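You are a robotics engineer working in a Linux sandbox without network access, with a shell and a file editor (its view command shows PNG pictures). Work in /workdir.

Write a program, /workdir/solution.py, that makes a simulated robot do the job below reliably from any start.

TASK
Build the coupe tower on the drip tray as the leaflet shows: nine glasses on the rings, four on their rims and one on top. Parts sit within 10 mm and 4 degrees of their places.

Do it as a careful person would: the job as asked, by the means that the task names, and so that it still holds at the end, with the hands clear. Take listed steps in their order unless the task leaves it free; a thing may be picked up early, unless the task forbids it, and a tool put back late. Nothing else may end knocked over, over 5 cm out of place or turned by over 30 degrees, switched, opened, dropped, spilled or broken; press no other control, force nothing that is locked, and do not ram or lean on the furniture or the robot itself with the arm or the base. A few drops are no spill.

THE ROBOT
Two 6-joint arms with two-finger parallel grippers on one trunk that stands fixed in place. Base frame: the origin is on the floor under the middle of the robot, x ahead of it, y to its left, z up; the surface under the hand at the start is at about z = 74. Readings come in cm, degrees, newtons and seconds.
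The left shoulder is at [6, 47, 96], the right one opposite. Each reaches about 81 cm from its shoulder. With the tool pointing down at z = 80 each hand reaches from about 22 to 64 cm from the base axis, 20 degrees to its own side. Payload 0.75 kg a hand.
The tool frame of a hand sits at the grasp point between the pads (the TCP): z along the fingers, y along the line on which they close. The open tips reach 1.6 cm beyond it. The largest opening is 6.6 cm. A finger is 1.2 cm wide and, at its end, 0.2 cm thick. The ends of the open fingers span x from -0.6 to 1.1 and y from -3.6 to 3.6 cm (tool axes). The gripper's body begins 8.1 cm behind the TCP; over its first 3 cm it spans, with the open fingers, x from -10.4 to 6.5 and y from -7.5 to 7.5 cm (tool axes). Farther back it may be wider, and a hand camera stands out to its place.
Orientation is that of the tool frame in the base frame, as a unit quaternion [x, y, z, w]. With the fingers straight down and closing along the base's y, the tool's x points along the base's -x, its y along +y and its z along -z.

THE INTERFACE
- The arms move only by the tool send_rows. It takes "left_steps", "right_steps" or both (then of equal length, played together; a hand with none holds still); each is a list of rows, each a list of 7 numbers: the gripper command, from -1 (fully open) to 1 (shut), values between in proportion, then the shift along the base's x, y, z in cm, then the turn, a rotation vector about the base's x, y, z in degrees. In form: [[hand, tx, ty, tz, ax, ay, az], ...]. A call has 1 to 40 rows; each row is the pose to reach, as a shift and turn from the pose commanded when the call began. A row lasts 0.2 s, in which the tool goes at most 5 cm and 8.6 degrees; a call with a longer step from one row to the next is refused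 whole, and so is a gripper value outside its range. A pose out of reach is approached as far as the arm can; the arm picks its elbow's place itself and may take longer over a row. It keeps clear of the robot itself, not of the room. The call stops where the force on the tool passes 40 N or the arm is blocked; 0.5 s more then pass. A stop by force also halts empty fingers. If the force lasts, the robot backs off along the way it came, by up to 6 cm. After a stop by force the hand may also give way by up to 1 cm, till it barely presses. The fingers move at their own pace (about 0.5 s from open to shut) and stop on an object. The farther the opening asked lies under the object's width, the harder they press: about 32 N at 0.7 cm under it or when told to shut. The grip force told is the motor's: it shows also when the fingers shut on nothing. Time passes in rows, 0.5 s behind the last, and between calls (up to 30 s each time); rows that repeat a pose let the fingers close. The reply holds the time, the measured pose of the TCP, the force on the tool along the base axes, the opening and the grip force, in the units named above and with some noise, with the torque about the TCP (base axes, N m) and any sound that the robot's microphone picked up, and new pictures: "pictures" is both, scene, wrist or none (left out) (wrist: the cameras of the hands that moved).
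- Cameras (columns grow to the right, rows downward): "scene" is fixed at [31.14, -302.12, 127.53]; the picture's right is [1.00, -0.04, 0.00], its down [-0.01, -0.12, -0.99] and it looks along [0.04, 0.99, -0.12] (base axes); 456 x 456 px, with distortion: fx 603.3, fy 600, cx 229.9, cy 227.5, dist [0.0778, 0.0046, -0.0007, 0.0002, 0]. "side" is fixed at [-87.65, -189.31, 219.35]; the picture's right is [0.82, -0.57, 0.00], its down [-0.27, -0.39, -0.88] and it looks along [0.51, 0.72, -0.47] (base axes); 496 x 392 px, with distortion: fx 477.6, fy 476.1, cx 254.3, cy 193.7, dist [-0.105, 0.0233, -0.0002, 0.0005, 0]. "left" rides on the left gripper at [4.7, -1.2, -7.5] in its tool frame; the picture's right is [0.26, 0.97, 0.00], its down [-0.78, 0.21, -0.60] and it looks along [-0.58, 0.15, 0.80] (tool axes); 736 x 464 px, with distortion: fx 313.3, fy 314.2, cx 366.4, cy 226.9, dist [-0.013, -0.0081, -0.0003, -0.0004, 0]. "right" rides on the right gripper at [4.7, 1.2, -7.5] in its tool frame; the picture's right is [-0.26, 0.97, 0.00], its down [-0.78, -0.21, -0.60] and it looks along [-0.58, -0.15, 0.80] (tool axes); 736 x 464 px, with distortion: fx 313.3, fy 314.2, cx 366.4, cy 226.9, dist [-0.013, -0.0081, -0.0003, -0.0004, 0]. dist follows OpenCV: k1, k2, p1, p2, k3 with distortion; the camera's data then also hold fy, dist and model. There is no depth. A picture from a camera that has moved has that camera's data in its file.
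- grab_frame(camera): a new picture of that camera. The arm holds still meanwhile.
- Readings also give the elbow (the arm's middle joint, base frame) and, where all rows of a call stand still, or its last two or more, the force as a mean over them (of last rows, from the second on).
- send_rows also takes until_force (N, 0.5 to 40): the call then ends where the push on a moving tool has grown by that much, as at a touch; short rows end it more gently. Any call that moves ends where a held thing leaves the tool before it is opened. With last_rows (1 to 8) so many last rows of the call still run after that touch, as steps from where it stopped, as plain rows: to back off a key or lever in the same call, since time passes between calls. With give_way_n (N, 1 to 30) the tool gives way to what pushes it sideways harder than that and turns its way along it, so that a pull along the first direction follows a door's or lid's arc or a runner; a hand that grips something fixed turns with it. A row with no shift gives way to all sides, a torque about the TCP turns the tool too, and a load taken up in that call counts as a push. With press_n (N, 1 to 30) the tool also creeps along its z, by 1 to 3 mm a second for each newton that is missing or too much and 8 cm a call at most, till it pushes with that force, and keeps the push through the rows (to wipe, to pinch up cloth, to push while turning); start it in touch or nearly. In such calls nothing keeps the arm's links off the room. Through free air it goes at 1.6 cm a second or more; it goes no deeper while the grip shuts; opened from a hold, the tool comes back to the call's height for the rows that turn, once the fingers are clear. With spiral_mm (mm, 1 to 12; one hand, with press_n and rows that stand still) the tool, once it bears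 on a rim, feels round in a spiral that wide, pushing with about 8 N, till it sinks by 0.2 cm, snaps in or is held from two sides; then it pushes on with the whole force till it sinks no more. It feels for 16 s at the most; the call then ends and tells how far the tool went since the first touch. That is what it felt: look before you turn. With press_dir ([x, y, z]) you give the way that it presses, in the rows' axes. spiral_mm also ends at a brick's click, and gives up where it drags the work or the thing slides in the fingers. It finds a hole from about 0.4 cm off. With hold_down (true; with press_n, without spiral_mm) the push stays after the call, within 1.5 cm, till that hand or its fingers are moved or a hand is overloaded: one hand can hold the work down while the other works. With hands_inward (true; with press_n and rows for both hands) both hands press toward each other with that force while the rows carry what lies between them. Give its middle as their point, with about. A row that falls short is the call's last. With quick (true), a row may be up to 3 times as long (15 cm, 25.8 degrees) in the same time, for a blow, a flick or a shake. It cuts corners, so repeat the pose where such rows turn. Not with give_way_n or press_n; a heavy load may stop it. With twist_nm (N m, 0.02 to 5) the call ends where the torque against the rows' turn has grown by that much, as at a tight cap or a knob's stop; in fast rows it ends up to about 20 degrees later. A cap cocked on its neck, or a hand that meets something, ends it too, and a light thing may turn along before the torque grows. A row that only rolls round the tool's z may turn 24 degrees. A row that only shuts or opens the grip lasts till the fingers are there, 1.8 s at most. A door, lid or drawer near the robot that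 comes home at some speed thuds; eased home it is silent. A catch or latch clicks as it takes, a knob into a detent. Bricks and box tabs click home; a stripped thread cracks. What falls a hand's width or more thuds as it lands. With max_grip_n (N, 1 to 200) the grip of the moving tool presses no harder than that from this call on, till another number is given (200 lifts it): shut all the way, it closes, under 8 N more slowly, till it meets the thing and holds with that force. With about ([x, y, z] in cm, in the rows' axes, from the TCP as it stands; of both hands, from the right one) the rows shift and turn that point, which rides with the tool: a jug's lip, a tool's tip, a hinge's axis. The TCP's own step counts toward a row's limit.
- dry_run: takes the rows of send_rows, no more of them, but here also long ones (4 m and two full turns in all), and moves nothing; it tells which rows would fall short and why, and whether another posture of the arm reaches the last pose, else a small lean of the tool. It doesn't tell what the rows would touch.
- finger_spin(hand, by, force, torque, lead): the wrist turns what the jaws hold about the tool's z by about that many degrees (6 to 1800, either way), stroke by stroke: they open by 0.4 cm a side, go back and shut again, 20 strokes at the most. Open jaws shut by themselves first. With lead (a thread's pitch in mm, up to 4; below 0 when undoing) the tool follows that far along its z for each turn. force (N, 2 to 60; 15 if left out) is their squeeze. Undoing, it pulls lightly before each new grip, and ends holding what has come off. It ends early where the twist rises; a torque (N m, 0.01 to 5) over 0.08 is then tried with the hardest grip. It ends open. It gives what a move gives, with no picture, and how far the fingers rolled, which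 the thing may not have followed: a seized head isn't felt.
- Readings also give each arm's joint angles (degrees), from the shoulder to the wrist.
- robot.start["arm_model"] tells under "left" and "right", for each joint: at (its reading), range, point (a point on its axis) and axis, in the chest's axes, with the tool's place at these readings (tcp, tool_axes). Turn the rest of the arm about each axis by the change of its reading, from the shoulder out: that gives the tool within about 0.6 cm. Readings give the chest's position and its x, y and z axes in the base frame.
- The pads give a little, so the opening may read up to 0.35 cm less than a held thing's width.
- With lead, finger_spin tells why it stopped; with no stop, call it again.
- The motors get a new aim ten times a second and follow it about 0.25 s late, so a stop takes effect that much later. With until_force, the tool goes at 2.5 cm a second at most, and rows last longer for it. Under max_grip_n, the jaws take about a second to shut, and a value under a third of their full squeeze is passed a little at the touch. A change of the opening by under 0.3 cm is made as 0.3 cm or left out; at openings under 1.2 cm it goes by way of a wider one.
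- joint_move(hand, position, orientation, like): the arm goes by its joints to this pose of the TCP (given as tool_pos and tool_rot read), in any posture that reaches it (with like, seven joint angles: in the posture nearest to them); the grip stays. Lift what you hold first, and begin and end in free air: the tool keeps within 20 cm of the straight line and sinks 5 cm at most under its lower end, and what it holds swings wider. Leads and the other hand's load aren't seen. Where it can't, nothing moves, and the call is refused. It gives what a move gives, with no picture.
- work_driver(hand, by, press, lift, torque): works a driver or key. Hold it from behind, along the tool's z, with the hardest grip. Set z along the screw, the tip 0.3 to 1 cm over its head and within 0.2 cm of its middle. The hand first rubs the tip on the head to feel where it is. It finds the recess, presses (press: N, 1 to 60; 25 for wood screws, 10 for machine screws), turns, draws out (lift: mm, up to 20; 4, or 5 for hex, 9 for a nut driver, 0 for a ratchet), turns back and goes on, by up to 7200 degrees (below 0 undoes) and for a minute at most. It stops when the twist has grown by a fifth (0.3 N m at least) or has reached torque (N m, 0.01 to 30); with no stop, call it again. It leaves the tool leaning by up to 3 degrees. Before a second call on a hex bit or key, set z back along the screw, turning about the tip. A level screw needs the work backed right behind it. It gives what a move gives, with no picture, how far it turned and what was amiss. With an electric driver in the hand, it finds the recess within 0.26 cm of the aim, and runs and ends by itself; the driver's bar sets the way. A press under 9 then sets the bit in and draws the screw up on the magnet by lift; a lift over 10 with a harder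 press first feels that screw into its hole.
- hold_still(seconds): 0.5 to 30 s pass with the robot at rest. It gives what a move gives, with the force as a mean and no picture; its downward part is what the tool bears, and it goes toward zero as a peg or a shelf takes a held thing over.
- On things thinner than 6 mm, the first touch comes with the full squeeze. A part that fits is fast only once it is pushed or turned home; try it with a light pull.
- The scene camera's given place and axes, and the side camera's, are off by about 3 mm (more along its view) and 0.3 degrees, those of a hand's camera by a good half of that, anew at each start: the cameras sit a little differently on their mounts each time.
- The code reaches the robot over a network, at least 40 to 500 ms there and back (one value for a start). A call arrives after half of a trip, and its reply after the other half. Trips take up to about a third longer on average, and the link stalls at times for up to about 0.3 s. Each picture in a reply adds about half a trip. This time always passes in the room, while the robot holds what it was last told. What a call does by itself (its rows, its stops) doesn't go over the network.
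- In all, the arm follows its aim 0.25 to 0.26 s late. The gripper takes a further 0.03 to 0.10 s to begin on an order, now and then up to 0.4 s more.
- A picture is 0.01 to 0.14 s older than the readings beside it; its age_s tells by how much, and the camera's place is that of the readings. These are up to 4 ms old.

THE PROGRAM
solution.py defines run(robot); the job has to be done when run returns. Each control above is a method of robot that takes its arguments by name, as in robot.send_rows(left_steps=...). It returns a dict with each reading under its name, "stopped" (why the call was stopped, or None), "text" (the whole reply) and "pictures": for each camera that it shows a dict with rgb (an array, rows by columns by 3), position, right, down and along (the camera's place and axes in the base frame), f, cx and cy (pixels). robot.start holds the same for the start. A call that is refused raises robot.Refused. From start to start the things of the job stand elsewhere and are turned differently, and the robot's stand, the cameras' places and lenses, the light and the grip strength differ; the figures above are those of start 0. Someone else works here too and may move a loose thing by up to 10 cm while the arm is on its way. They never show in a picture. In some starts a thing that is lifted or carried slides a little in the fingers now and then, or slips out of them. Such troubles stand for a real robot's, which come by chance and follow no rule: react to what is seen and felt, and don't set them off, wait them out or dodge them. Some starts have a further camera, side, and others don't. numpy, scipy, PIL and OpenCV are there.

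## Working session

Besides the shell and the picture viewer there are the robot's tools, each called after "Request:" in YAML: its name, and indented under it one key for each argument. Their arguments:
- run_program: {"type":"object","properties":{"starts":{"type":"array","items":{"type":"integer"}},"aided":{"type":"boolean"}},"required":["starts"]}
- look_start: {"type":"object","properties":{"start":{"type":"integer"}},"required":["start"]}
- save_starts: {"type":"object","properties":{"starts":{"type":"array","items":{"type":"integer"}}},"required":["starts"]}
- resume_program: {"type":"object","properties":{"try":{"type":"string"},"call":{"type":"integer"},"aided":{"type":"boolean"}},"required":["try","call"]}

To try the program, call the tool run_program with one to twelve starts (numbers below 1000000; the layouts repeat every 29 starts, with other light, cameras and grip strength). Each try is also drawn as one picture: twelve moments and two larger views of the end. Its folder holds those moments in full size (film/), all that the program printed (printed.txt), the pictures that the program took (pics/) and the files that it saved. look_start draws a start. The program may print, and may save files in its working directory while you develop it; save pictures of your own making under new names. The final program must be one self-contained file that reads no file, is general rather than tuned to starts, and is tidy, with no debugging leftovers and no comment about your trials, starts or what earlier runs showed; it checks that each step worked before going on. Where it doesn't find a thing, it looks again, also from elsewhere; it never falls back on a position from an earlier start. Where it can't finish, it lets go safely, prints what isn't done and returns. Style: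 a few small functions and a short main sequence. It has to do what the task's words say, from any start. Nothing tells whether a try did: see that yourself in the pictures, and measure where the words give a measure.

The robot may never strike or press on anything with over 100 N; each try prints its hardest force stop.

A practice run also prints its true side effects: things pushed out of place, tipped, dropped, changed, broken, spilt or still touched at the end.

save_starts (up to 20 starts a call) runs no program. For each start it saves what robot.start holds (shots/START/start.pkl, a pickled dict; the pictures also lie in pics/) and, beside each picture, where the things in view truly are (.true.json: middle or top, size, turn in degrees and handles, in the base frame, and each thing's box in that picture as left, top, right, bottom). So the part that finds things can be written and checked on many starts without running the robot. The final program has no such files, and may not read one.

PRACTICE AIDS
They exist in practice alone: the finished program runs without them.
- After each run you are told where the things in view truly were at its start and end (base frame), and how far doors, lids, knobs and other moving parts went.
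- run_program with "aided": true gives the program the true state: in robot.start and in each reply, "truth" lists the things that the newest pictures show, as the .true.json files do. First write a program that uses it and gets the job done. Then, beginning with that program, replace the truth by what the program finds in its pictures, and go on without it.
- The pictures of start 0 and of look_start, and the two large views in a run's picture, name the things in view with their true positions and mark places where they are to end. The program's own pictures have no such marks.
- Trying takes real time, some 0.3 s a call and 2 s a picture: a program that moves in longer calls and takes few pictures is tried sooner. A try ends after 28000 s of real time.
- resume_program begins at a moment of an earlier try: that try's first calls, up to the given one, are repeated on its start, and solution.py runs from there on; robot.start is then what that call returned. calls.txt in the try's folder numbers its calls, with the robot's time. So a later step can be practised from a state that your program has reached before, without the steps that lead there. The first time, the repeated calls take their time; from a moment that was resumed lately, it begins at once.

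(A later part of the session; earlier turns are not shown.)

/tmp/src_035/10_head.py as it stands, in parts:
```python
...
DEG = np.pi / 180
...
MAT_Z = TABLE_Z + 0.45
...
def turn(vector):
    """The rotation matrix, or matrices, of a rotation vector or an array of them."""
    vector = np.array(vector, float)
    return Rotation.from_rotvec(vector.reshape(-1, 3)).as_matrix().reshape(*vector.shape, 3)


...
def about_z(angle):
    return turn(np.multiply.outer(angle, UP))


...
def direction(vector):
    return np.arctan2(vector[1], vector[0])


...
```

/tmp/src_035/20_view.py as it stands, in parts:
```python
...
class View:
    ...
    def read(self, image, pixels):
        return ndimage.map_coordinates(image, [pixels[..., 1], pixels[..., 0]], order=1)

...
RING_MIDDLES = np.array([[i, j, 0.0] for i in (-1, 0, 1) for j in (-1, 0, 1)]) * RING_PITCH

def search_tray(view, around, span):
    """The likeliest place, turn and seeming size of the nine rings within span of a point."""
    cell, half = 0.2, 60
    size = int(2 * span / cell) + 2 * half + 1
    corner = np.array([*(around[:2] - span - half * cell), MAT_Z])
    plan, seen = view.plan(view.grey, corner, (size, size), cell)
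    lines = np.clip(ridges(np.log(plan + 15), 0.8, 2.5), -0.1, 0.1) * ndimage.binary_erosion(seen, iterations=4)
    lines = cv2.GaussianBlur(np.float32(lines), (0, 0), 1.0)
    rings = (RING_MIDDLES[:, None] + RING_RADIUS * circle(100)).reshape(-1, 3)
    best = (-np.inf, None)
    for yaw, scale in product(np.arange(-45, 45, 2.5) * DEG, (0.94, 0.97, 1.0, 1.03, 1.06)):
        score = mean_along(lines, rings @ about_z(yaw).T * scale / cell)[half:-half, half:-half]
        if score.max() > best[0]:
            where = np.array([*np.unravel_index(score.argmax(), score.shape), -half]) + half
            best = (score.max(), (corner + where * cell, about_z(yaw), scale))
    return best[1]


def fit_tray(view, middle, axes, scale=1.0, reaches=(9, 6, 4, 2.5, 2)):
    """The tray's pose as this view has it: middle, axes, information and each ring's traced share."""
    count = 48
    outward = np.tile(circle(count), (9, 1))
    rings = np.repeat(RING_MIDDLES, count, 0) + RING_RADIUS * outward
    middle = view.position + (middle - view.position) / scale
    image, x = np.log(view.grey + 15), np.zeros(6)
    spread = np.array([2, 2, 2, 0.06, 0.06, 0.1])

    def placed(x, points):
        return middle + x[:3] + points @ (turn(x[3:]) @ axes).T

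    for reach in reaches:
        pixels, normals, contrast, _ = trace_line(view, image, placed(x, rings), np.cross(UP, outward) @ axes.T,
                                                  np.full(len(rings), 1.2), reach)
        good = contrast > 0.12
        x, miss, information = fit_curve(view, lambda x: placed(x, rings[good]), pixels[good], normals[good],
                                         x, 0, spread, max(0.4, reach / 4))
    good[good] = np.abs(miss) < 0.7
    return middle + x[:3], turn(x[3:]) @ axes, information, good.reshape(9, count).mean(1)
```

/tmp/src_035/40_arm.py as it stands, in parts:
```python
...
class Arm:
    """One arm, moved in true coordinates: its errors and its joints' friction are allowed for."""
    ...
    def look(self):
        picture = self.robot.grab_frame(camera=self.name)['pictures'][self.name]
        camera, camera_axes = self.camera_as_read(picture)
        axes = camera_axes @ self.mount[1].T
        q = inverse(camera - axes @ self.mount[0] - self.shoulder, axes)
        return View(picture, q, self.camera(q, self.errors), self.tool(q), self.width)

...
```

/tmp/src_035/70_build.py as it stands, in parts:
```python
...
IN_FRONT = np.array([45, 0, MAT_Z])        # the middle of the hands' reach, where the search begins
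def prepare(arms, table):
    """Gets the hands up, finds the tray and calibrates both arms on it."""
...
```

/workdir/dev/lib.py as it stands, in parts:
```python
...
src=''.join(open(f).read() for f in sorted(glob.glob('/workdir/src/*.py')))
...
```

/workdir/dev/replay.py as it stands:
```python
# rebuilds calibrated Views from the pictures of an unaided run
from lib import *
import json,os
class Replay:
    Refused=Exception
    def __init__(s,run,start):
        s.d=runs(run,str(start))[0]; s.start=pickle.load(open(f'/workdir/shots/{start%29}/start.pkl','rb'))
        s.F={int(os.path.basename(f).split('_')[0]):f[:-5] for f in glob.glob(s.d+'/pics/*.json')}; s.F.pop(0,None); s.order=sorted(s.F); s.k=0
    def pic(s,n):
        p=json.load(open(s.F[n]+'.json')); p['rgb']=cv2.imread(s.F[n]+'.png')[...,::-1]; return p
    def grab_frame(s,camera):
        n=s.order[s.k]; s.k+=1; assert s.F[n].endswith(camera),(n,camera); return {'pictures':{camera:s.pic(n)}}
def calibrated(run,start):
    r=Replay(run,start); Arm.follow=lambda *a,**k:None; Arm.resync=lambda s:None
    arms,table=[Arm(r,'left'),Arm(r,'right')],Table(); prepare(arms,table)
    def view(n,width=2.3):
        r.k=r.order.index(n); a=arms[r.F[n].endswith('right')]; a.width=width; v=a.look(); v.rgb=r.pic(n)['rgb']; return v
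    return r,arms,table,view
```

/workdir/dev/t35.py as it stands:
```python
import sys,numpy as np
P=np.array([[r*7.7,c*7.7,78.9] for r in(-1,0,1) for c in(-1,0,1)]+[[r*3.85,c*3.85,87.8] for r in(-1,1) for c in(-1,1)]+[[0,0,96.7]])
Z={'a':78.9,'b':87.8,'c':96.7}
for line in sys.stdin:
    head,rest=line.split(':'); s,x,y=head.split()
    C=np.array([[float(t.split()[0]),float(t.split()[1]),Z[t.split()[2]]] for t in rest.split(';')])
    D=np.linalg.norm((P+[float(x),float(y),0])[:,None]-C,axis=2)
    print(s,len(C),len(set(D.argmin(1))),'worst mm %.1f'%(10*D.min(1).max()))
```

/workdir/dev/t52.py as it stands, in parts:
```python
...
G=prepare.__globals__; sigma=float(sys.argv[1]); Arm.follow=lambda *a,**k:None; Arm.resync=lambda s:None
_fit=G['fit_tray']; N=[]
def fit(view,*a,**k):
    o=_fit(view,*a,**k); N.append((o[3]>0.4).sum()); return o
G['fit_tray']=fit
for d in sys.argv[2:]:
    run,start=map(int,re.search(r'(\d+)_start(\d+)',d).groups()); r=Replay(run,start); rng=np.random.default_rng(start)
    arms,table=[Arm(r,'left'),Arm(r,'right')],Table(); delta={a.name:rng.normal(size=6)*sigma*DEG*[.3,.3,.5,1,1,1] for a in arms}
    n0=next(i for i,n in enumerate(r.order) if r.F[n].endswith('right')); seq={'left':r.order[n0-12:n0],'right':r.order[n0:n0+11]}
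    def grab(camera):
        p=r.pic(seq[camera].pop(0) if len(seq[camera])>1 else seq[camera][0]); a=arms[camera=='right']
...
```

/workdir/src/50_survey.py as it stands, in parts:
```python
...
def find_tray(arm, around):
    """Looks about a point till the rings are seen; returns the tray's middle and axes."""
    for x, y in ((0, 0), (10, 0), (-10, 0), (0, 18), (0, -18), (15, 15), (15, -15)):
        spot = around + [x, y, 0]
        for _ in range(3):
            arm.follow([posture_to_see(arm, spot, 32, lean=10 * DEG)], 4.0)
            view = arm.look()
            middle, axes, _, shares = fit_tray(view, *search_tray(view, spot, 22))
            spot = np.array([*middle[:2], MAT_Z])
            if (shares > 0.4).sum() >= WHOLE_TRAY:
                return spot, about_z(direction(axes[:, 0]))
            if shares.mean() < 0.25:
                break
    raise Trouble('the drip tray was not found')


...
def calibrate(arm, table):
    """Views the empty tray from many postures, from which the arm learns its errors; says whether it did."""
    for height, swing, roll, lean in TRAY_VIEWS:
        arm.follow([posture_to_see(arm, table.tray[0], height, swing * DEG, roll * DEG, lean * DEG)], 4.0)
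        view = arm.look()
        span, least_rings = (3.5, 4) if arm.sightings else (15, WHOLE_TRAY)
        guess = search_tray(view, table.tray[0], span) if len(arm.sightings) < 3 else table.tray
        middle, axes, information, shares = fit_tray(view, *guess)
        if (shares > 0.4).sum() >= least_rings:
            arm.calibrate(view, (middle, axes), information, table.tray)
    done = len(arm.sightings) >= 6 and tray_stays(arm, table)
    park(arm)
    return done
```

View /tmp/plan.png

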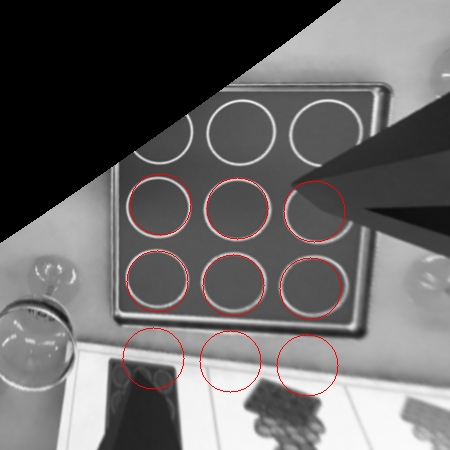

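```bash
cd /workdir; python3 - <<'E'
p='src/20_view.py'; s=open(p).read()
s=s.rstrip('\n')+'\n' if False else s
old="    return middle + x[:3], turn(x[3:]) @ axes, information, good.reshape(9, count).mean(1)\n"
assert old in s
s=s.replace(old,old+'''

def best_tray(view, around, span):
    """Searches for the tray and fits it. Of the matches that lie a row or a column apart, the fullest counts."""
    middle, axes, _, _ = fit_tray(view, *search_tray(view, around, span))
    fits = [fit_tray(view, middle + axes @ shift, axes, reaches=(4, 2.5, 2)) for shift in RING_MIDDLES]
    return max(fits, key=lambda fit: fit[3].sum())
''')
open(p,'w').write(s)
p='src/50_survey.py'; s=open(p).read()
s=s.replace("middle, axes, _, shares = fit_tray(view, *search_tray(view, spot, 22))","middle, axes, _, shares = best_tray(view, spot, 22)")
old=s[s.index("        guess = search_tray(view, table.tray[0], span)"):s.index("        if (shares > 0.4).sum() >= least_rings")]
s=s.replace(old,"""        fit = best_tray(view, table.tray[0], span) if len(arm.sightings) < 3 else fit_tray(view, *table.tray)
        middle, axes, information, shares = fit
""")
open(p,'w').write(s)
E
sed -n '/^def find_tray/,$p' src/50_survey.py; cd dev; python3 - <<'E'
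s=open('t52.py').read()
s=s.replace("""    o=_fit(view,*a,**k); N.append((o[3]>0.4).sum()); return o
G['fit_tray']=fit""","""    o=_fit(view,*a,**k)
    if sys._getframe(1).f_code.co_name in('calibrate','find_tray'): N.append((o[3]>0.4).sum())
    return o
G['fit_tray']=fit; _best=G['best_tray']
def best(*a):
    o=_best(*a); N.append((o[3]>0.4).sum()); return o
G['best_tray']=best""")
open('t52.py','w').write(s)
E
time python3 t52.py 0 ../runs/035_start1044; ls -d ../runs/03[2-5]_* | xargs -P 2 -n 14 python3 t52.py 4
```

```text
def find_tray(arm, around):
    """Looks about a point till the rings are seen; returns the tray's middle and axes."""
    for x, y in ((0, 0), (10, 0), (-10, 0), (0, 18), (0, -18), (15, 15), (15, -15)):
        spot = around + [x, y, 0]
        for _ in range(3):
            arm.follow([posture_to_see(arm, spot, 32, lean=10 * DEG)], 4.0)
            view = arm.look()
            middle, axes, _, shares = best_tray(view, spot, 22)
            spot = np.array([*middle[:2], MAT_Z])
            if (shares > 0.4).sum() >= WHOLE_TRAY:
                return spot, about_z(direction(axes[:, 0]))
            if shares.mean() < 0.25:
                break
    raise Trouble('the drip tray was not found')


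def tray_stays(arm, table):
    """Says whether the tray is still where it was; if not, its new place is taken."""
    middle, axes = find_tray(arm, table.tray[0])
    if length(middle - table.tray[0]) < 0.5 and length(turn_between(axes, table.tray[1])) < 2 * DEG:
        return True
    table.tray, table.tower = (middle, axes), {}
    return False


def calibrate(arm, table):
    """Views the empty tray from many postures, from which the arm learns its errors; says whether it did."""
    for height, swing, roll, lean in TRAY_VIEWS:
        arm.follow([posture_to_see(arm, table.tray[0], height, swing * DEG, roll * DEG, lean * DEG)], 4.0)
        view = arm.look()
        span, least_rings = (3.5, 4) if arm.sightings else (15, WHOLE_TRAY)
        fit = best_tray(view, table.tray[0], span) if len(arm.sightings) < 3 else fit_tray(view, *table.tray)
        middle, axes, information, shares = fit
        if (shares > 0.4).sum() >= least_rings:
            arm.calibrate(view, (middle, axes), information, table.tray)
    done = len(arm.sightings) >= 6 and tray_stays(arm, table)
    park(arm)
    return done
1044 ['True 10 2deg', 'True 10 8deg'] 99989998998996796789978
1022 ['True 10 4deg', 'True 10 6deg'] 79979998998999899999989
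1036 ['True 10 8deg', 'True 10 10deg'] 79979998998999899999989
1023 ['True 10 6deg', 'True 10 10deg'] 89979998988999898999789
1037 ['True 9 4deg', 'True 10 3deg'] 096799989989999898999889
1024 ['True 8 5deg', 'True 8 7deg'] 091099989889966898999889
1038 ['True 10 4deg', 'True 10 4deg'] 99979998988999898999889
1025 ['True 10 4deg', 'True 10 6deg'] 89979999988989898999889
1039 ['True 10 9deg', 'True 10 10deg'] 79979998988999899999889
1026 ['True 10 5deg', 'True 10 4deg'] 89979998998999898999889
1040 ['True 10 6deg', 'True 10 7deg'] 99979998988999899999989
1027 ['True 10 3deg', 'True 10 11deg'] 89979998988999898999889
1041 ['True 10 3deg', 'True 10 1deg'] 89979998988989899999889
1042 ['the drip tray was not found'] 0001001
1028 ['True 8 8deg', 'True 8 12deg'] 666590189989999906898999889
1043 ['True 10 12deg', 'True 10 8deg'] 89979998988999899999989
1029 ['True 10 7deg', 'True 10 8deg'] 89979998988989899999889
1044 ['True 10 3deg', 'True 10 15deg'] 99989998998996796789978
1045 ['True 10 7deg', 'True 10 9deg'] 99889998998999899999989
1030 ['True 8 11deg', 'True 10 5deg'] 010590099889999999899999889
1046 ['True 10 5deg', 'True 10 3deg'] 89989999988999898999889
1031 ['True 10 11deg', 'True 10 9deg'] 89979999988999899999889
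1047 ['True 10 4deg', 'True 10 7deg'] 89979999988999899999889
1032 ['True 10 7deg', 'True 10 5deg'] 79979998988999899999989
1066 ['True 10 9deg', 'True 10 8deg'] 99979998998999898999789
1033 ['True 10 5deg', 'True 10 7deg'] 89989999988999899999989
1034 ['True 8 5deg', 'True 10 7deg'] 000090279989999999898999989
1035 ['True 10 3deg', 'True 10 6deg'] 79989999988999899999889
real	0m11.058s
user	0m9.968s
sys	0m0.115s
```

```bash
cd /workdir/dev
cat > t54.py <<'E'
# first view of each arm with a known extra camera turn: how far can the search be off and still find all rings?
from replay import *
import re
G=prepare.__globals__; src=open('/workdir/src/20_view.py').read()
f=src[src.index('def search_tray'):src.index('def fit_tray')]
variants={'now':f,'wide':f.replace('(0.94, 0.97, 1.0, 1.03, 1.06)','np.arange(0.85, 1.16, 0.03)'),
 'blur':f.replace('(0.94, 0.97, 1.0, 1.03, 1.06)','np.arange(0.85, 1.16, 0.03)').replace('(0, 0), 1.0)','(0, 0), 1.5)')}
for d in sys.argv[1:]:
    run,start=map(int,re.search(r'(\d+)_start(\d+)',d).groups()); r=Replay(run,start); rng=np.random.default_rng(start)
    n0=next(i for i,n in enumerate(r.order) if r.F[n].endswith('right'))
    for name,k in(('left',0),('right',n0)):
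        a=Arm(r,name); r.k=k; v=a.look(); exec(variants['wide'],G); m,ax,_,sh=best_tray(v,IN_FRONT,22); p0,a0=v.position,v.axes
        level=about_z(direction(ax[:,0]))@ax.T; a0=level@a0; p0=np.array([*m[:2],MAT_Z])+level@(p0-m)
        for tilt in(6,9,12):
            h=rng.uniform(0,7); v.axes=turn(np.array([np.cos(h),np.sin(h),0])*tilt*DEG)@a0; v.position=p0+rng.normal(size=3)*1.5; out=[]
            for key,code in variants.items():
                exec(code,G); out.append(int((best_tray(v,IN_FRONT,22)[3]>0.4).sum()>=min(7,(sh>0.4).sum())))
            print(start,name,tilt,*out,flush=True)
E
ls -d ../runs/03[45]_* | timeout 570 xargs -P 2 -n 8 python3 t54.py > /tmp/t54.txt; awk '{n[$3]++; a[$3]+=$4; b[$3]+=$5; c[$3]+=$6} END{for(t in n) print t, n[t], a[t], b[t], c[t]}' /tmp/t54.txt
```

```text
6 30 27 30 28
9 30 25 28 20
12 30 12 15 1
```

```bash
cd /workdir; python3 - <<'E'
p='src/20_view.py'; s=open(p).read()
assert '(0.94, 0.97, 1.0, 1.03, 1.06)' in s
open(p,'w').write(s.replace('(0.94, 0.97, 1.0, 1.03, 1.06)','np.arange(0.85, 1.16, 0.03)'))
p='src/50_survey.py'; s=open(p).read()
old=s[s.index("        fit = best_tray(view, table.tray[0], span)"):s.index("        if (shares > 0.4).sum() >= least_rings")]
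s=s.replace(old,"""        middle, axes, information, shares = (best_tray(view, table.tray[0], span) if len(arm.sightings) < 3
                                             else fit_tray(view, *table.tray))
""")
open(p,'w').write(s)
E
cat src/*.py > solution.py; rm -rf /tmp/src_036; cp -r src /tmp/src_036; awk 'length>120' solution.py | wc -l; md5sum solution.py; diff -r /tmp/src_035 src
cd dev; ls -d ../runs/03[2-5]_* | timeout 560 xargs -P 2 -n 14 python3 t52.py 4 | awk '{ok=($0 ~ /True.*True/); n++; k+=ok; if(!ok || length($NF)!=23) print} END{print k, "of", n}'
```

```text
0
1819b5a2d9c7660e664dd349ca58a18b  solution.py
diff -r /tmp/src_035/20_view.py src/20_view.py
142c142
<     for yaw, scale in product(np.arange(-45, 45, 2.5) * DEG, (0.94, 0.97, 1.0, 1.03, 1.06)):
---
>     for yaw, scale in product(np.arange(-45, 45, 2.5) * DEG, np.arange(0.85, 1.16, 0.03)):
169a170,176
> 
> 
> def best_tray(view, around, span):
>     """Searches for the tray and fits it. Of the matches that lie a row or a column apart, the fullest counts."""
>     middle, axes, _, _ = fit_tray(view, *search_tray(view, around, span))
>     fits = [fit_tray(view, middle + axes @ shift, axes, reaches=(4, 2.5, 2)) for shift in RING_MIDDLES]
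>     return max(fits, key=lambda fit: fit[3].sum())
diff -r /tmp/src_035/50_survey.py src/50_survey.py
6a7
> WHOLE_TRAY = 7        # so many rings cannot be matched a row or a column off
33c34
<             middle, axes, _, shares = fit_tray(view, *search_tray(view, spot, 22))
---
>             middle, axes, _, shares = best_tray(view, spot, 22)
35c36
<             if (shares > 0.4).sum() >= 7:
---
>             if (shares > 0.4).sum() >= WHOLE_TRAY:
56,58c57,60
<         guess = search_tray(view, table.tray[0], 3.5) if len(arm.sightings) < 3 else table.tray
<         middle, axes, information, shares = fit_tray(view, *guess)
<         if shares.sum() > 3:
---
>         span, least_rings = (3.5, 4) if arm.sightings else (15, WHOLE_TRAY)
>         middle, axes, information, shares = (best_tray(view, table.tray[0], span) if len(arm.sightings) < 3
>                                              else fit_tray(view, *table.tray))
>         if (shares > 0.4).sum() >= least_rings:
1042 ['True 10 3deg', 'True 10 14deg'] 00189999988999999898999889
1028 ['True 8 8deg', 'True 8 12deg'] 666590289989999906898999889
27 of 27
```

Request:
run_program:
  starts: [1044,1048,1049,1050,1073,1102]

```text
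start 1044: the program ran to its end; ended at 673 s after 530 calls; force stops 0; side effects: none; picture: runs/036_start1044/film.png
truly, at the start (base frame, cm): coupe middle [35.5, 26.5, 78.4], turned 90.0 degrees; coupe middle [45.0, 25.4, 78.4], turned 84.0 degrees; coupe middle [55.6, 26.4, 78.4], turned 80.0 degrees; coupe middle [40.9, 36.3, 78.4], turned 82.0 degrees; coupe middle [45.1, 47.1, 78.4], turned 94.0 degrees; coupe middle [74.5, 38.7, 78.4], turned 0.0 degrees; coupe middle [63.7, 41.9, 78.4], turned 64.0 degrees; coupe middle [35.8, -11.9, 78.4], turned 97.0 degrees; coupe middle [69.2, -19.8, 78.4], turned -7.0 degrees; coupe middle [57.2, -11.7, 78.4], turned 81.0 degrees; coupe middle [34.6, -23.8, 78.4], turned 72.0 degrees; coupe middle [58.8, -21.8, 78.4], turned 101.0 degrees; coupe middle [62.8, -34.2, 78.4], turned 46.0 degrees; coupe middle [48.6, -23.6, 78.4], turned 93.0 degrees; absinthe glass middle [35.5, -57.0, 79.0], turned 90.0 degrees; absinthe glass middle [45.0, -57.0, 79.0], turned 90.0 degrees
truly, at the end (base frame, cm): coupe middle [48.5, 14.8, 78.9], turned 74.0 degrees; coupe middle [56.6, 6.8, 78.9], turned 11.0 degrees; coupe middle [56.4, 15.0, 78.9], turned 41.0 degrees; coupe middle [44.6, 10.8, 87.8], turned 47.0 degrees; coupe middle [48.6, 6.7, 96.7], turned -32.0 degrees; coupe middle [52.4, 10.6, 87.8], turned -12.0 degrees; coupe middle [40.6, 14.8, 78.9], turned 119.0 degrees; coupe middle [48.5, -1.2, 78.9], turned 147.0 degrees; coupe middle [48.4, 6.9, 78.9], turned 15.0 degrees; coupe middle [56.5, -0.8, 78.9], turned 125.0 degrees; coupe middle [44.6, 2.9, 87.8], turned 171.0 degrees; coupe middle [40.8, 7.0, 78.9], turned 163.0 degrees; coupe middle [40.6, -1.0, 78.9], turned 25.0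 degrees; coupe middle [52.8, 3.3, 87.8], turned -156.0 degrees; absinthe glass middle [36.7, -47.5, 79.0], turned 90.0 degrees; absinthe glass middle [46.2, -47.5, 79.0], turned 90.0 degrees
The tower stands.

start 1048: the program ran to its end; ended at 694 s after 529 calls; force stops 0; side effects: none; picture: runs/036_start1048/film.png
truly, at the start (base frame, cm): coupe middle [28.0, 20.8, 78.4], turned 95.0 degrees; coupe middle [37.7, 20.6, 78.4], turned 84.0 degrees; coupe middle [50.4, 20.8, 78.4], turned 102.0 degrees; coupe middle [30.0, 30.8, 78.4], turned 88.0 degrees; coupe middle [45.2, 31.0, 78.4], turned -92.0 degrees; coupe middle [61.5, 31.6, 78.4], turned 77.0 degrees; coupe middle [35.4, 45.5, 78.4], turned -104.0 degrees; coupe middle [31.1, -17.6, 78.4], turned 89.0 degrees; coupe middle [40.5, -16.7, 78.4], turned 92.0 degrees; coupe middle [51.1, -16.2, 78.4], turned 94.0 degrees; coupe middle [32.8, -28.6, 78.4], turned 73.0 degrees; coupe middle [61.5, -36.7, 78.4], turned 6.0 degrees; coupe middle [57.4, -26.3, 78.4], turned 97.0 degrees; coupe middle [45.2, -41.0, 78.4], turned -142.0 degrees; drip tray middle [43.5, 2.0, 74.8], turned -90.0 degrees; tower leaflet middle [69.6, 4.0, 87.3], turned -88.0 degrees
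truly, at the end (base frame, cm): coupe middle [51.3, 9.9, 78.9], turned 70.0 degrees; coupe middle [51.4, 1.7, 78.9], turned 12.0 degrees; coupe middle [43.5, 10.0, 78.9], turned 80.0 degrees; coupe middle [47.6, 6.1, 87.8], turned 20.0 degrees; coupe middle [39.6, 6.1, 87.8], turned -144.0 degrees; coupe middle [35.8, 9.8, 78.9], turned 172.0 degrees; coupe middle [43.6, 2.0, 96.7], turned 159.0 degrees; coupe middle [43.4, -6.0, 78.9], turned 98.0 degrees; coupe middle [43.5, 1.9, 78.9], turned 148.0 degrees; coupe middle [51.2, -5.8, 78.9], turned 139.0 degrees; coupe middle [35.4, -5.7, 78.9], turned 95.0 degrees; coupe middle [47.4, -1.7, 87.8], turned -13.0 degrees; coupe middle [35.5, 2.0, 78.9], turned 89.0 degrees; coupe middle [39.5, -1.9, 87.8], turned -69.0 degrees; absinthe glass middle [41.2, -52.5, 79.0], turned 90.0 degrees; absinthe glass middle [31.7, -52.5, 79.0], turned 90.0 degrees
The tower stands.

start 1049: the program ran to its end; ended at 752 s after 560 calls; force stops 0; side effects: none; picture: runs/036_start1049/film.png
truly, at the start (base frame, cm): coupe middle [23.5, 20.6, 78.4], turned 89.0 degrees; coupe middle [34.2, 21.1, 78.4], turned 98.0 degrees; coupe middle [45.5, 21.6, 78.4], turned 87.0 degrees; coupe middle [26.7, 31.5, 78.4], turned 99.0 degrees; coupe middle [67.1, 30.5, 78.4], turned 3.0 degrees; coupe middle [51.6, 32.1, 78.4], turned 84.0 degrees; coupe middle [40.6, 32.2, 78.4], turned -120.0 degrees; coupe middle [23.5, -19.0, 78.4], turned 86.0 degrees; coupe middle [37.7, -16.6, 78.4], turned 89.0 degrees; coupe middle [44.0, -28.2, 78.4], turned -73.0 degrees; coupe middle [32.8, -30.6, 78.4], turned -180.0 degrees; coupe middle [32.7, -42.8, 78.4], turned -4.0 degrees; coupe middle [48.4, -16.2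, 78.4], turned 1.0 degrees; coupe middle [55.6, -28.8, 78.4], turned 180.0 degrees; drip tray middle [38.5, 2.0, 74.8], turned -90.0 degrees; tower leaflet middle [68.2, 2.4, 87.3], turned -76.0 degrees
truly, at the end (base frame, cm): coupe middle [46.5, 2.2, 78.9], turned 2.0 degrees; coupe middle [46.5, 10.0, 78.9], turned 77.0 degrees; coupe middle [30.7, 10.2, 78.9], turned 58.0 degrees; coupe middle [42.5, 6.4, 87.8], turned 54.0 degrees; coupe middle [38.7, 10.1, 78.9], turned 106.0 degrees; coupe middle [38.8, 2.1, 96.7], turned 37.0 degrees; coupe middle [34.6, 6.0, 87.8], turned -161.0 degrees; coupe middle [38.6, -5.9, 78.9], turned 143.0 degrees; coupe middle [38.4, 1.9, 78.9], turned 119.0 degrees; coupe middle [30.7, 1.9, 78.9], turned -39.0 degrees; coupe middle [42.4, -2.1, 87.8], turned -128.0 degrees; coupe middle [34.6, -2.2, 87.8], turned 52.0 degrees; coupe middle [46.3, -6.1, 78.9], turned 23.0 degrees; coupe middle [30.7, -5.8, 78.9], turned 103.0 degrees; absinthe glass middle [36.2, -52.5, 79.0], turned 90.0 degrees; absinthe glass middle [26.7, -52.5, 79.0], turned 90.0 degrees
The tower stands.

start 1050: the program ran to its end; ended at 1059 s after 651 calls; force stops 0; side effects: none; picture: runs/036_start1050/film.png
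truly, at the start (base frame, cm): coupe middle [34.9, 28.0, 78.4], turned 99.0 degrees; coupe middle [56.8, 45.7, 78.4], turned 159.0 degrees; coupe middle [57.2, 25.0, 78.4], turned 90.0 degrees; coupe middle [45.6, 25.6, 78.4], turned 85.0 degrees; coupe middle [57.6, 35.1, 78.4], turned 90.0 degrees; coupe middle [77.0, 38.8, 78.4], turned -5.0 degrees; coupe middle [38.8, 45.6, 78.4], turned -87.0 degrees; coupe middle [37.0, -10.9, 78.4], turned 90.0 degrees; coupe middle [51.7, -11.7, 78.4], turned 89.0 degrees; coupe middle [54.6, -31.5, 78.4], turned -99.0 degrees; coupe middle [39.7, -20.0, 78.4], turned 180.0 degrees; coupe middle [51.3, -21.7, 78.4], turned 90.0 degrees; coupe middle [72.2, -26.8, 78.4], turned -152.0 degrees; coupe middle [34.7, -38.0, 78.4], turned 73.0 degrees; drip tray middle [48.5, 7.0, 74.8], turned -90.0 degrees; tower leaflet middle [75.1, 8.1, 87.3], turned -94.0 degrees
truly, at the end (base frame, cm): coupe middle [48.5, 14.8, 78.9], turned 77.0 degrees; coupe middle [44.6, 11.1, 87.8], turned 131.0 degrees; coupe middle [56.7, 7.1, 78.9], turned 27.0 degrees; coupe middle [56.4, 15.1, 78.9], turned 45.0 degrees; coupe middle [40.8, 14.9, 78.9], turned 70.0 degrees; coupe middle [48.7, 6.9, 96.7], turned -141.0 degrees; coupe middle [52.7, 10.8, 87.8], turned -174.0 degrees; coupe middle [48.6, 7.0, 78.9], turned 136.0 degrees; coupe middle [48.7, -0.9, 78.9], turned 123.0 degrees; coupe middle [52.6, 3.2, 87.8], turned 24.0 degrees; coupe middle [40.5, 7.2, 78.9], turned -96.0 degrees; coupe middle [40.6, -0.6, 78.9], turned 137.0 degrees; coupe middle [56.5, -0.8, 78.9], turned -162.0 degrees; coupe middle [44.7, 3.2, 87.8], turned -170.0 degrees; absinthe glass middle [36.7, -47.5, 79.0], turned 90.0 degrees; absinthe glass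 middle [46.2, -47.5, 79.0], turned 90.0 degrees
The tower stands.

start 1073: the program ran to its end; ended at 769 s after 583 calls; force stops 0; side effects: none; picture: runs/036_start1073/film.png
truly, at the start (base frame, cm): coupe middle [35.5, 26.5, 78.4], turned 90.0 degrees; coupe middle [45.0, 25.4, 78.4], turned 84.0 degrees; coupe middle [55.6, 26.4, 78.4], turned 80.0 degrees; coupe middle [40.9, 36.3, 78.4], turned 82.0 degrees; coupe middle [45.1, 47.1, 78.4], turned 94.0 degrees; coupe middle [74.5, 38.7, 78.4], turned 0.0 degrees; coupe middle [63.7, 41.9, 78.4], turned 64.0 degrees; coupe middle [35.8, -11.9, 78.4], turned 97.0 degrees; coupe middle [69.2, -19.8, 78.4], turned -7.0 degrees; coupe middle [57.2, -11.7, 78.4], turned 81.0 degrees; coupe middle [34.6, -23.8, 78.4], turned 72.0 degrees; coupe middle [58.8, -21.8, 78.4], turned 101.0 degrees; coupe middle [62.8, -34.2, 78.4], turned 46.0 degrees; coupe middle [48.6, -23.6, 78.4], turned 93.0 degrees; absinthe glass middle [35.5, -57.0, 79.0], turned 90.0 degrees; absinthe glass middle [45.0, -57.0, 79.0], turned 90.0 degrees
truly, at the end (base frame, cm): coupe middle [48.5, 14.8, 78.9], turned 66.0 degrees; coupe middle [56.4, 7.1, 78.9], turned 17.0 degrees; coupe middle [56.4, 15.0, 78.9], turned 43.0 degrees; coupe middle [44.5, 11.0, 87.8], turned 47.0 degrees; coupe middle [48.4, 7.1, 96.7], turned -40.0 degrees; coupe middle [52.4, 10.8, 87.8], turned -11.0 degrees; coupe middle [40.6, 14.9, 78.9], turned 123.0 degrees; coupe middle [48.5, -0.9, 78.9], turned 147.0 degrees; coupe middle [48.5, 7.2, 78.9], turned 3.0 degrees; coupe middle [56.5, -0.8, 78.9], turned 125.0 degrees; coupe middle [44.8, 2.9, 87.8], turned 163.0 degrees; coupe middle [40.7, 6.9, 78.9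], turned 161.0 degrees; coupe middle [40.6, -0.8, 78.9], turned 24.0 degrees; coupe middle [52.4, 3.1, 87.8], turned -149.0 degrees; absinthe glass middle [36.7, -47.5, 79.0], turned 90.0 degrees; absinthe glass middle [46.2, -47.5, 79.0], turned 90.0 degrees
Trying again: a coupe is not where it was.
The tower stands.

start 1102: the program ran to its end; ended at 974 s after 604 calls; force stops 0; side effects: none; picture: runs/036_start1102/film.png
truly, at the start (base frame, cm): coupe middle [35.5, 26.5, 78.4], turned 90.0 degrees; coupe middle [45.0, 25.4, 78.4], turned 84.0 degrees; coupe middle [55.6, 26.4, 78.4], turned 80.0 degrees; coupe middle [40.9, 36.3, 78.4], turned 82.0 degrees; coupe middle [45.1, 47.1, 78.4], turned 94.0 degrees; coupe middle [74.5, 38.7, 78.4], turned 0.0 degrees; coupe middle [63.7, 41.9, 78.4], turned 64.0 degrees; coupe middle [35.8, -11.9, 78.4], turned 97.0 degrees; coupe middle [69.2, -19.8, 78.4], turned -7.0 degrees; coupe middle [57.2, -11.7, 78.4], turned 81.0 degrees; coupe middle [34.6, -23.8, 78.4], turned 72.0 degrees; coupe middle [58.8, -21.8, 78.4], turned 101.0 degrees; coupe middle [62.8, -34.2, 78.4], turned 46.0 degrees; coupe middle [48.6, -23.6, 78.4], turned 93.0 degrees; drip tray middle [48.5, 7.0, 74.8], turned -90.0 degrees
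truly, at the end (base frame, cm): coupe middle [48.5, 14.9, 78.9], turned 73.0 degrees; coupe middle [56.4, 7.1, 78.9], turned 12.0 degrees; coupe middle [56.4, 15.0, 78.9], turned 47.0 degrees; coupe middle [44.5, 11.2, 87.8], turned 40.0 degrees; coupe middle [48.5, 7.2, 96.7], turned -23.0 degrees; coupe middle [52.5, 11.1, 87.8], turned -19.0 degrees; coupe middle [40.9, 14.7, 78.9], turned 117.0 degrees; coupe middle [48.4, -0.7, 78.9], turned 148.0 degrees; coupe middle [48.5, 6.9, 78.9], turned 13.0 degrees; coupe middle [56.2, -0.9, 78.9], turned 125.0 degrees; coupe middle [44.5, 3.0, 87.8], turned 169.0 degrees; coupe middle [40.6, 7.0, 78.9], turned 163.0 degrees; coupe middle [40.6, -0.6, 78.9], turned 20.0 degrees; coupe middle [52.4, 3.1, 87.8], turned -148.0 degrees; absinthe glass middle [36.7, -47.5, 79.0], turned 90.0 degrees; absinthe glass middle [46.2, -47.5, 79.0], turned 90.0 degrees
Trying again: a coupe is not where it was.
The tower stands.
```

```bash
cd /workdir; python3 dev/t35.py <<'E' | tee -a dev/final_scores.txt
1044 48.5 7: 48.5 14.8 a;56.6 6.8 a;56.4 15.0 a;44.6 10.8 b;48.6 6.7 c;52.4 10.6 b;40.6 14.8 a;48.5 -1.2 a;48.4 6.9 a;56.5 -0.8 a;44.6 2.9 b;40.8 7.0 a;40.6 -1.0 a;52.8 3.3 b
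1048 43.5 2: 51.3 9.9 a;51.4 1.7 a;43.5 10.0 a;47.6 6.1 b;39.6 6.1 b;35.8 9.8 a;43.6 2.0 c;43.4 -6.0 a;43.5 1.9 a;51.2 -5.8 a;35.4 -5.7 a;47.4 -1.7 b;35.5 2.0 a;39.5 -1.9 b
1049 38.5 2: 46.5 2.2 a;46.5 10.0 a;30.7 10.2 a;42.5 6.4 b;38.7 10.1 a;38.8 2.1 c;34.6 6.0 b;38.6 -5.9 a;38.4 1.9 a;30.7 1.9 a;42.4 -2.1 b;34.6 -2.2 b;46.3 -6.1 a;30.7 -5.8 a
1050 48.5 7: 48.5 14.8 a;44.6 11.1 b;56.7 7.1 a;56.4 15.1 a;40.8 14.9 a;48.7 6.9 c;52.7 10.8 b;48.6 7.0 a;48.7 -0.9 a;52.6 3.2 b;40.5 7.2 a;40.6 -0.6 a;56.5 -0.8 a;44.7 3.2 b
1073 48.5 7: 48.5 14.8 a;56.4 7.1 a;56.4 15.0 a;44.5 11.0 b;48.4 7.1 c;52.4 10.8 b;40.6 14.9 a;48.5 -0.9 a;48.5 7.2 a;56.5 -0.8 a;44.8 2.9 b;40.7 6.9 a;40.6 -0.8 a;52.4 3.1 b
1102 48.5 7: 48.5 14.9 a;56.4 7.1 a;56.4 15.0 a;44.5 11.2 b;48.5 7.2 c;52.5 11.1 b;40.9 14.7 a;48.4 -0.7 a;48.5 6.9 a;56.2 -0.9 a;44.5 3.0 b;40.6 7.0 a;40.6 -0.6 a;52.4 3.1 b
E
```

```text
1044 14 14 worst mm 5.0
1048 14 14 worst mm 4.0
1049 14 14 worst mm 5.7
1050 14 14 worst mm 5.1
1073 14 14 worst mm 3.6
1102 14 14 worst mm 3.8
```

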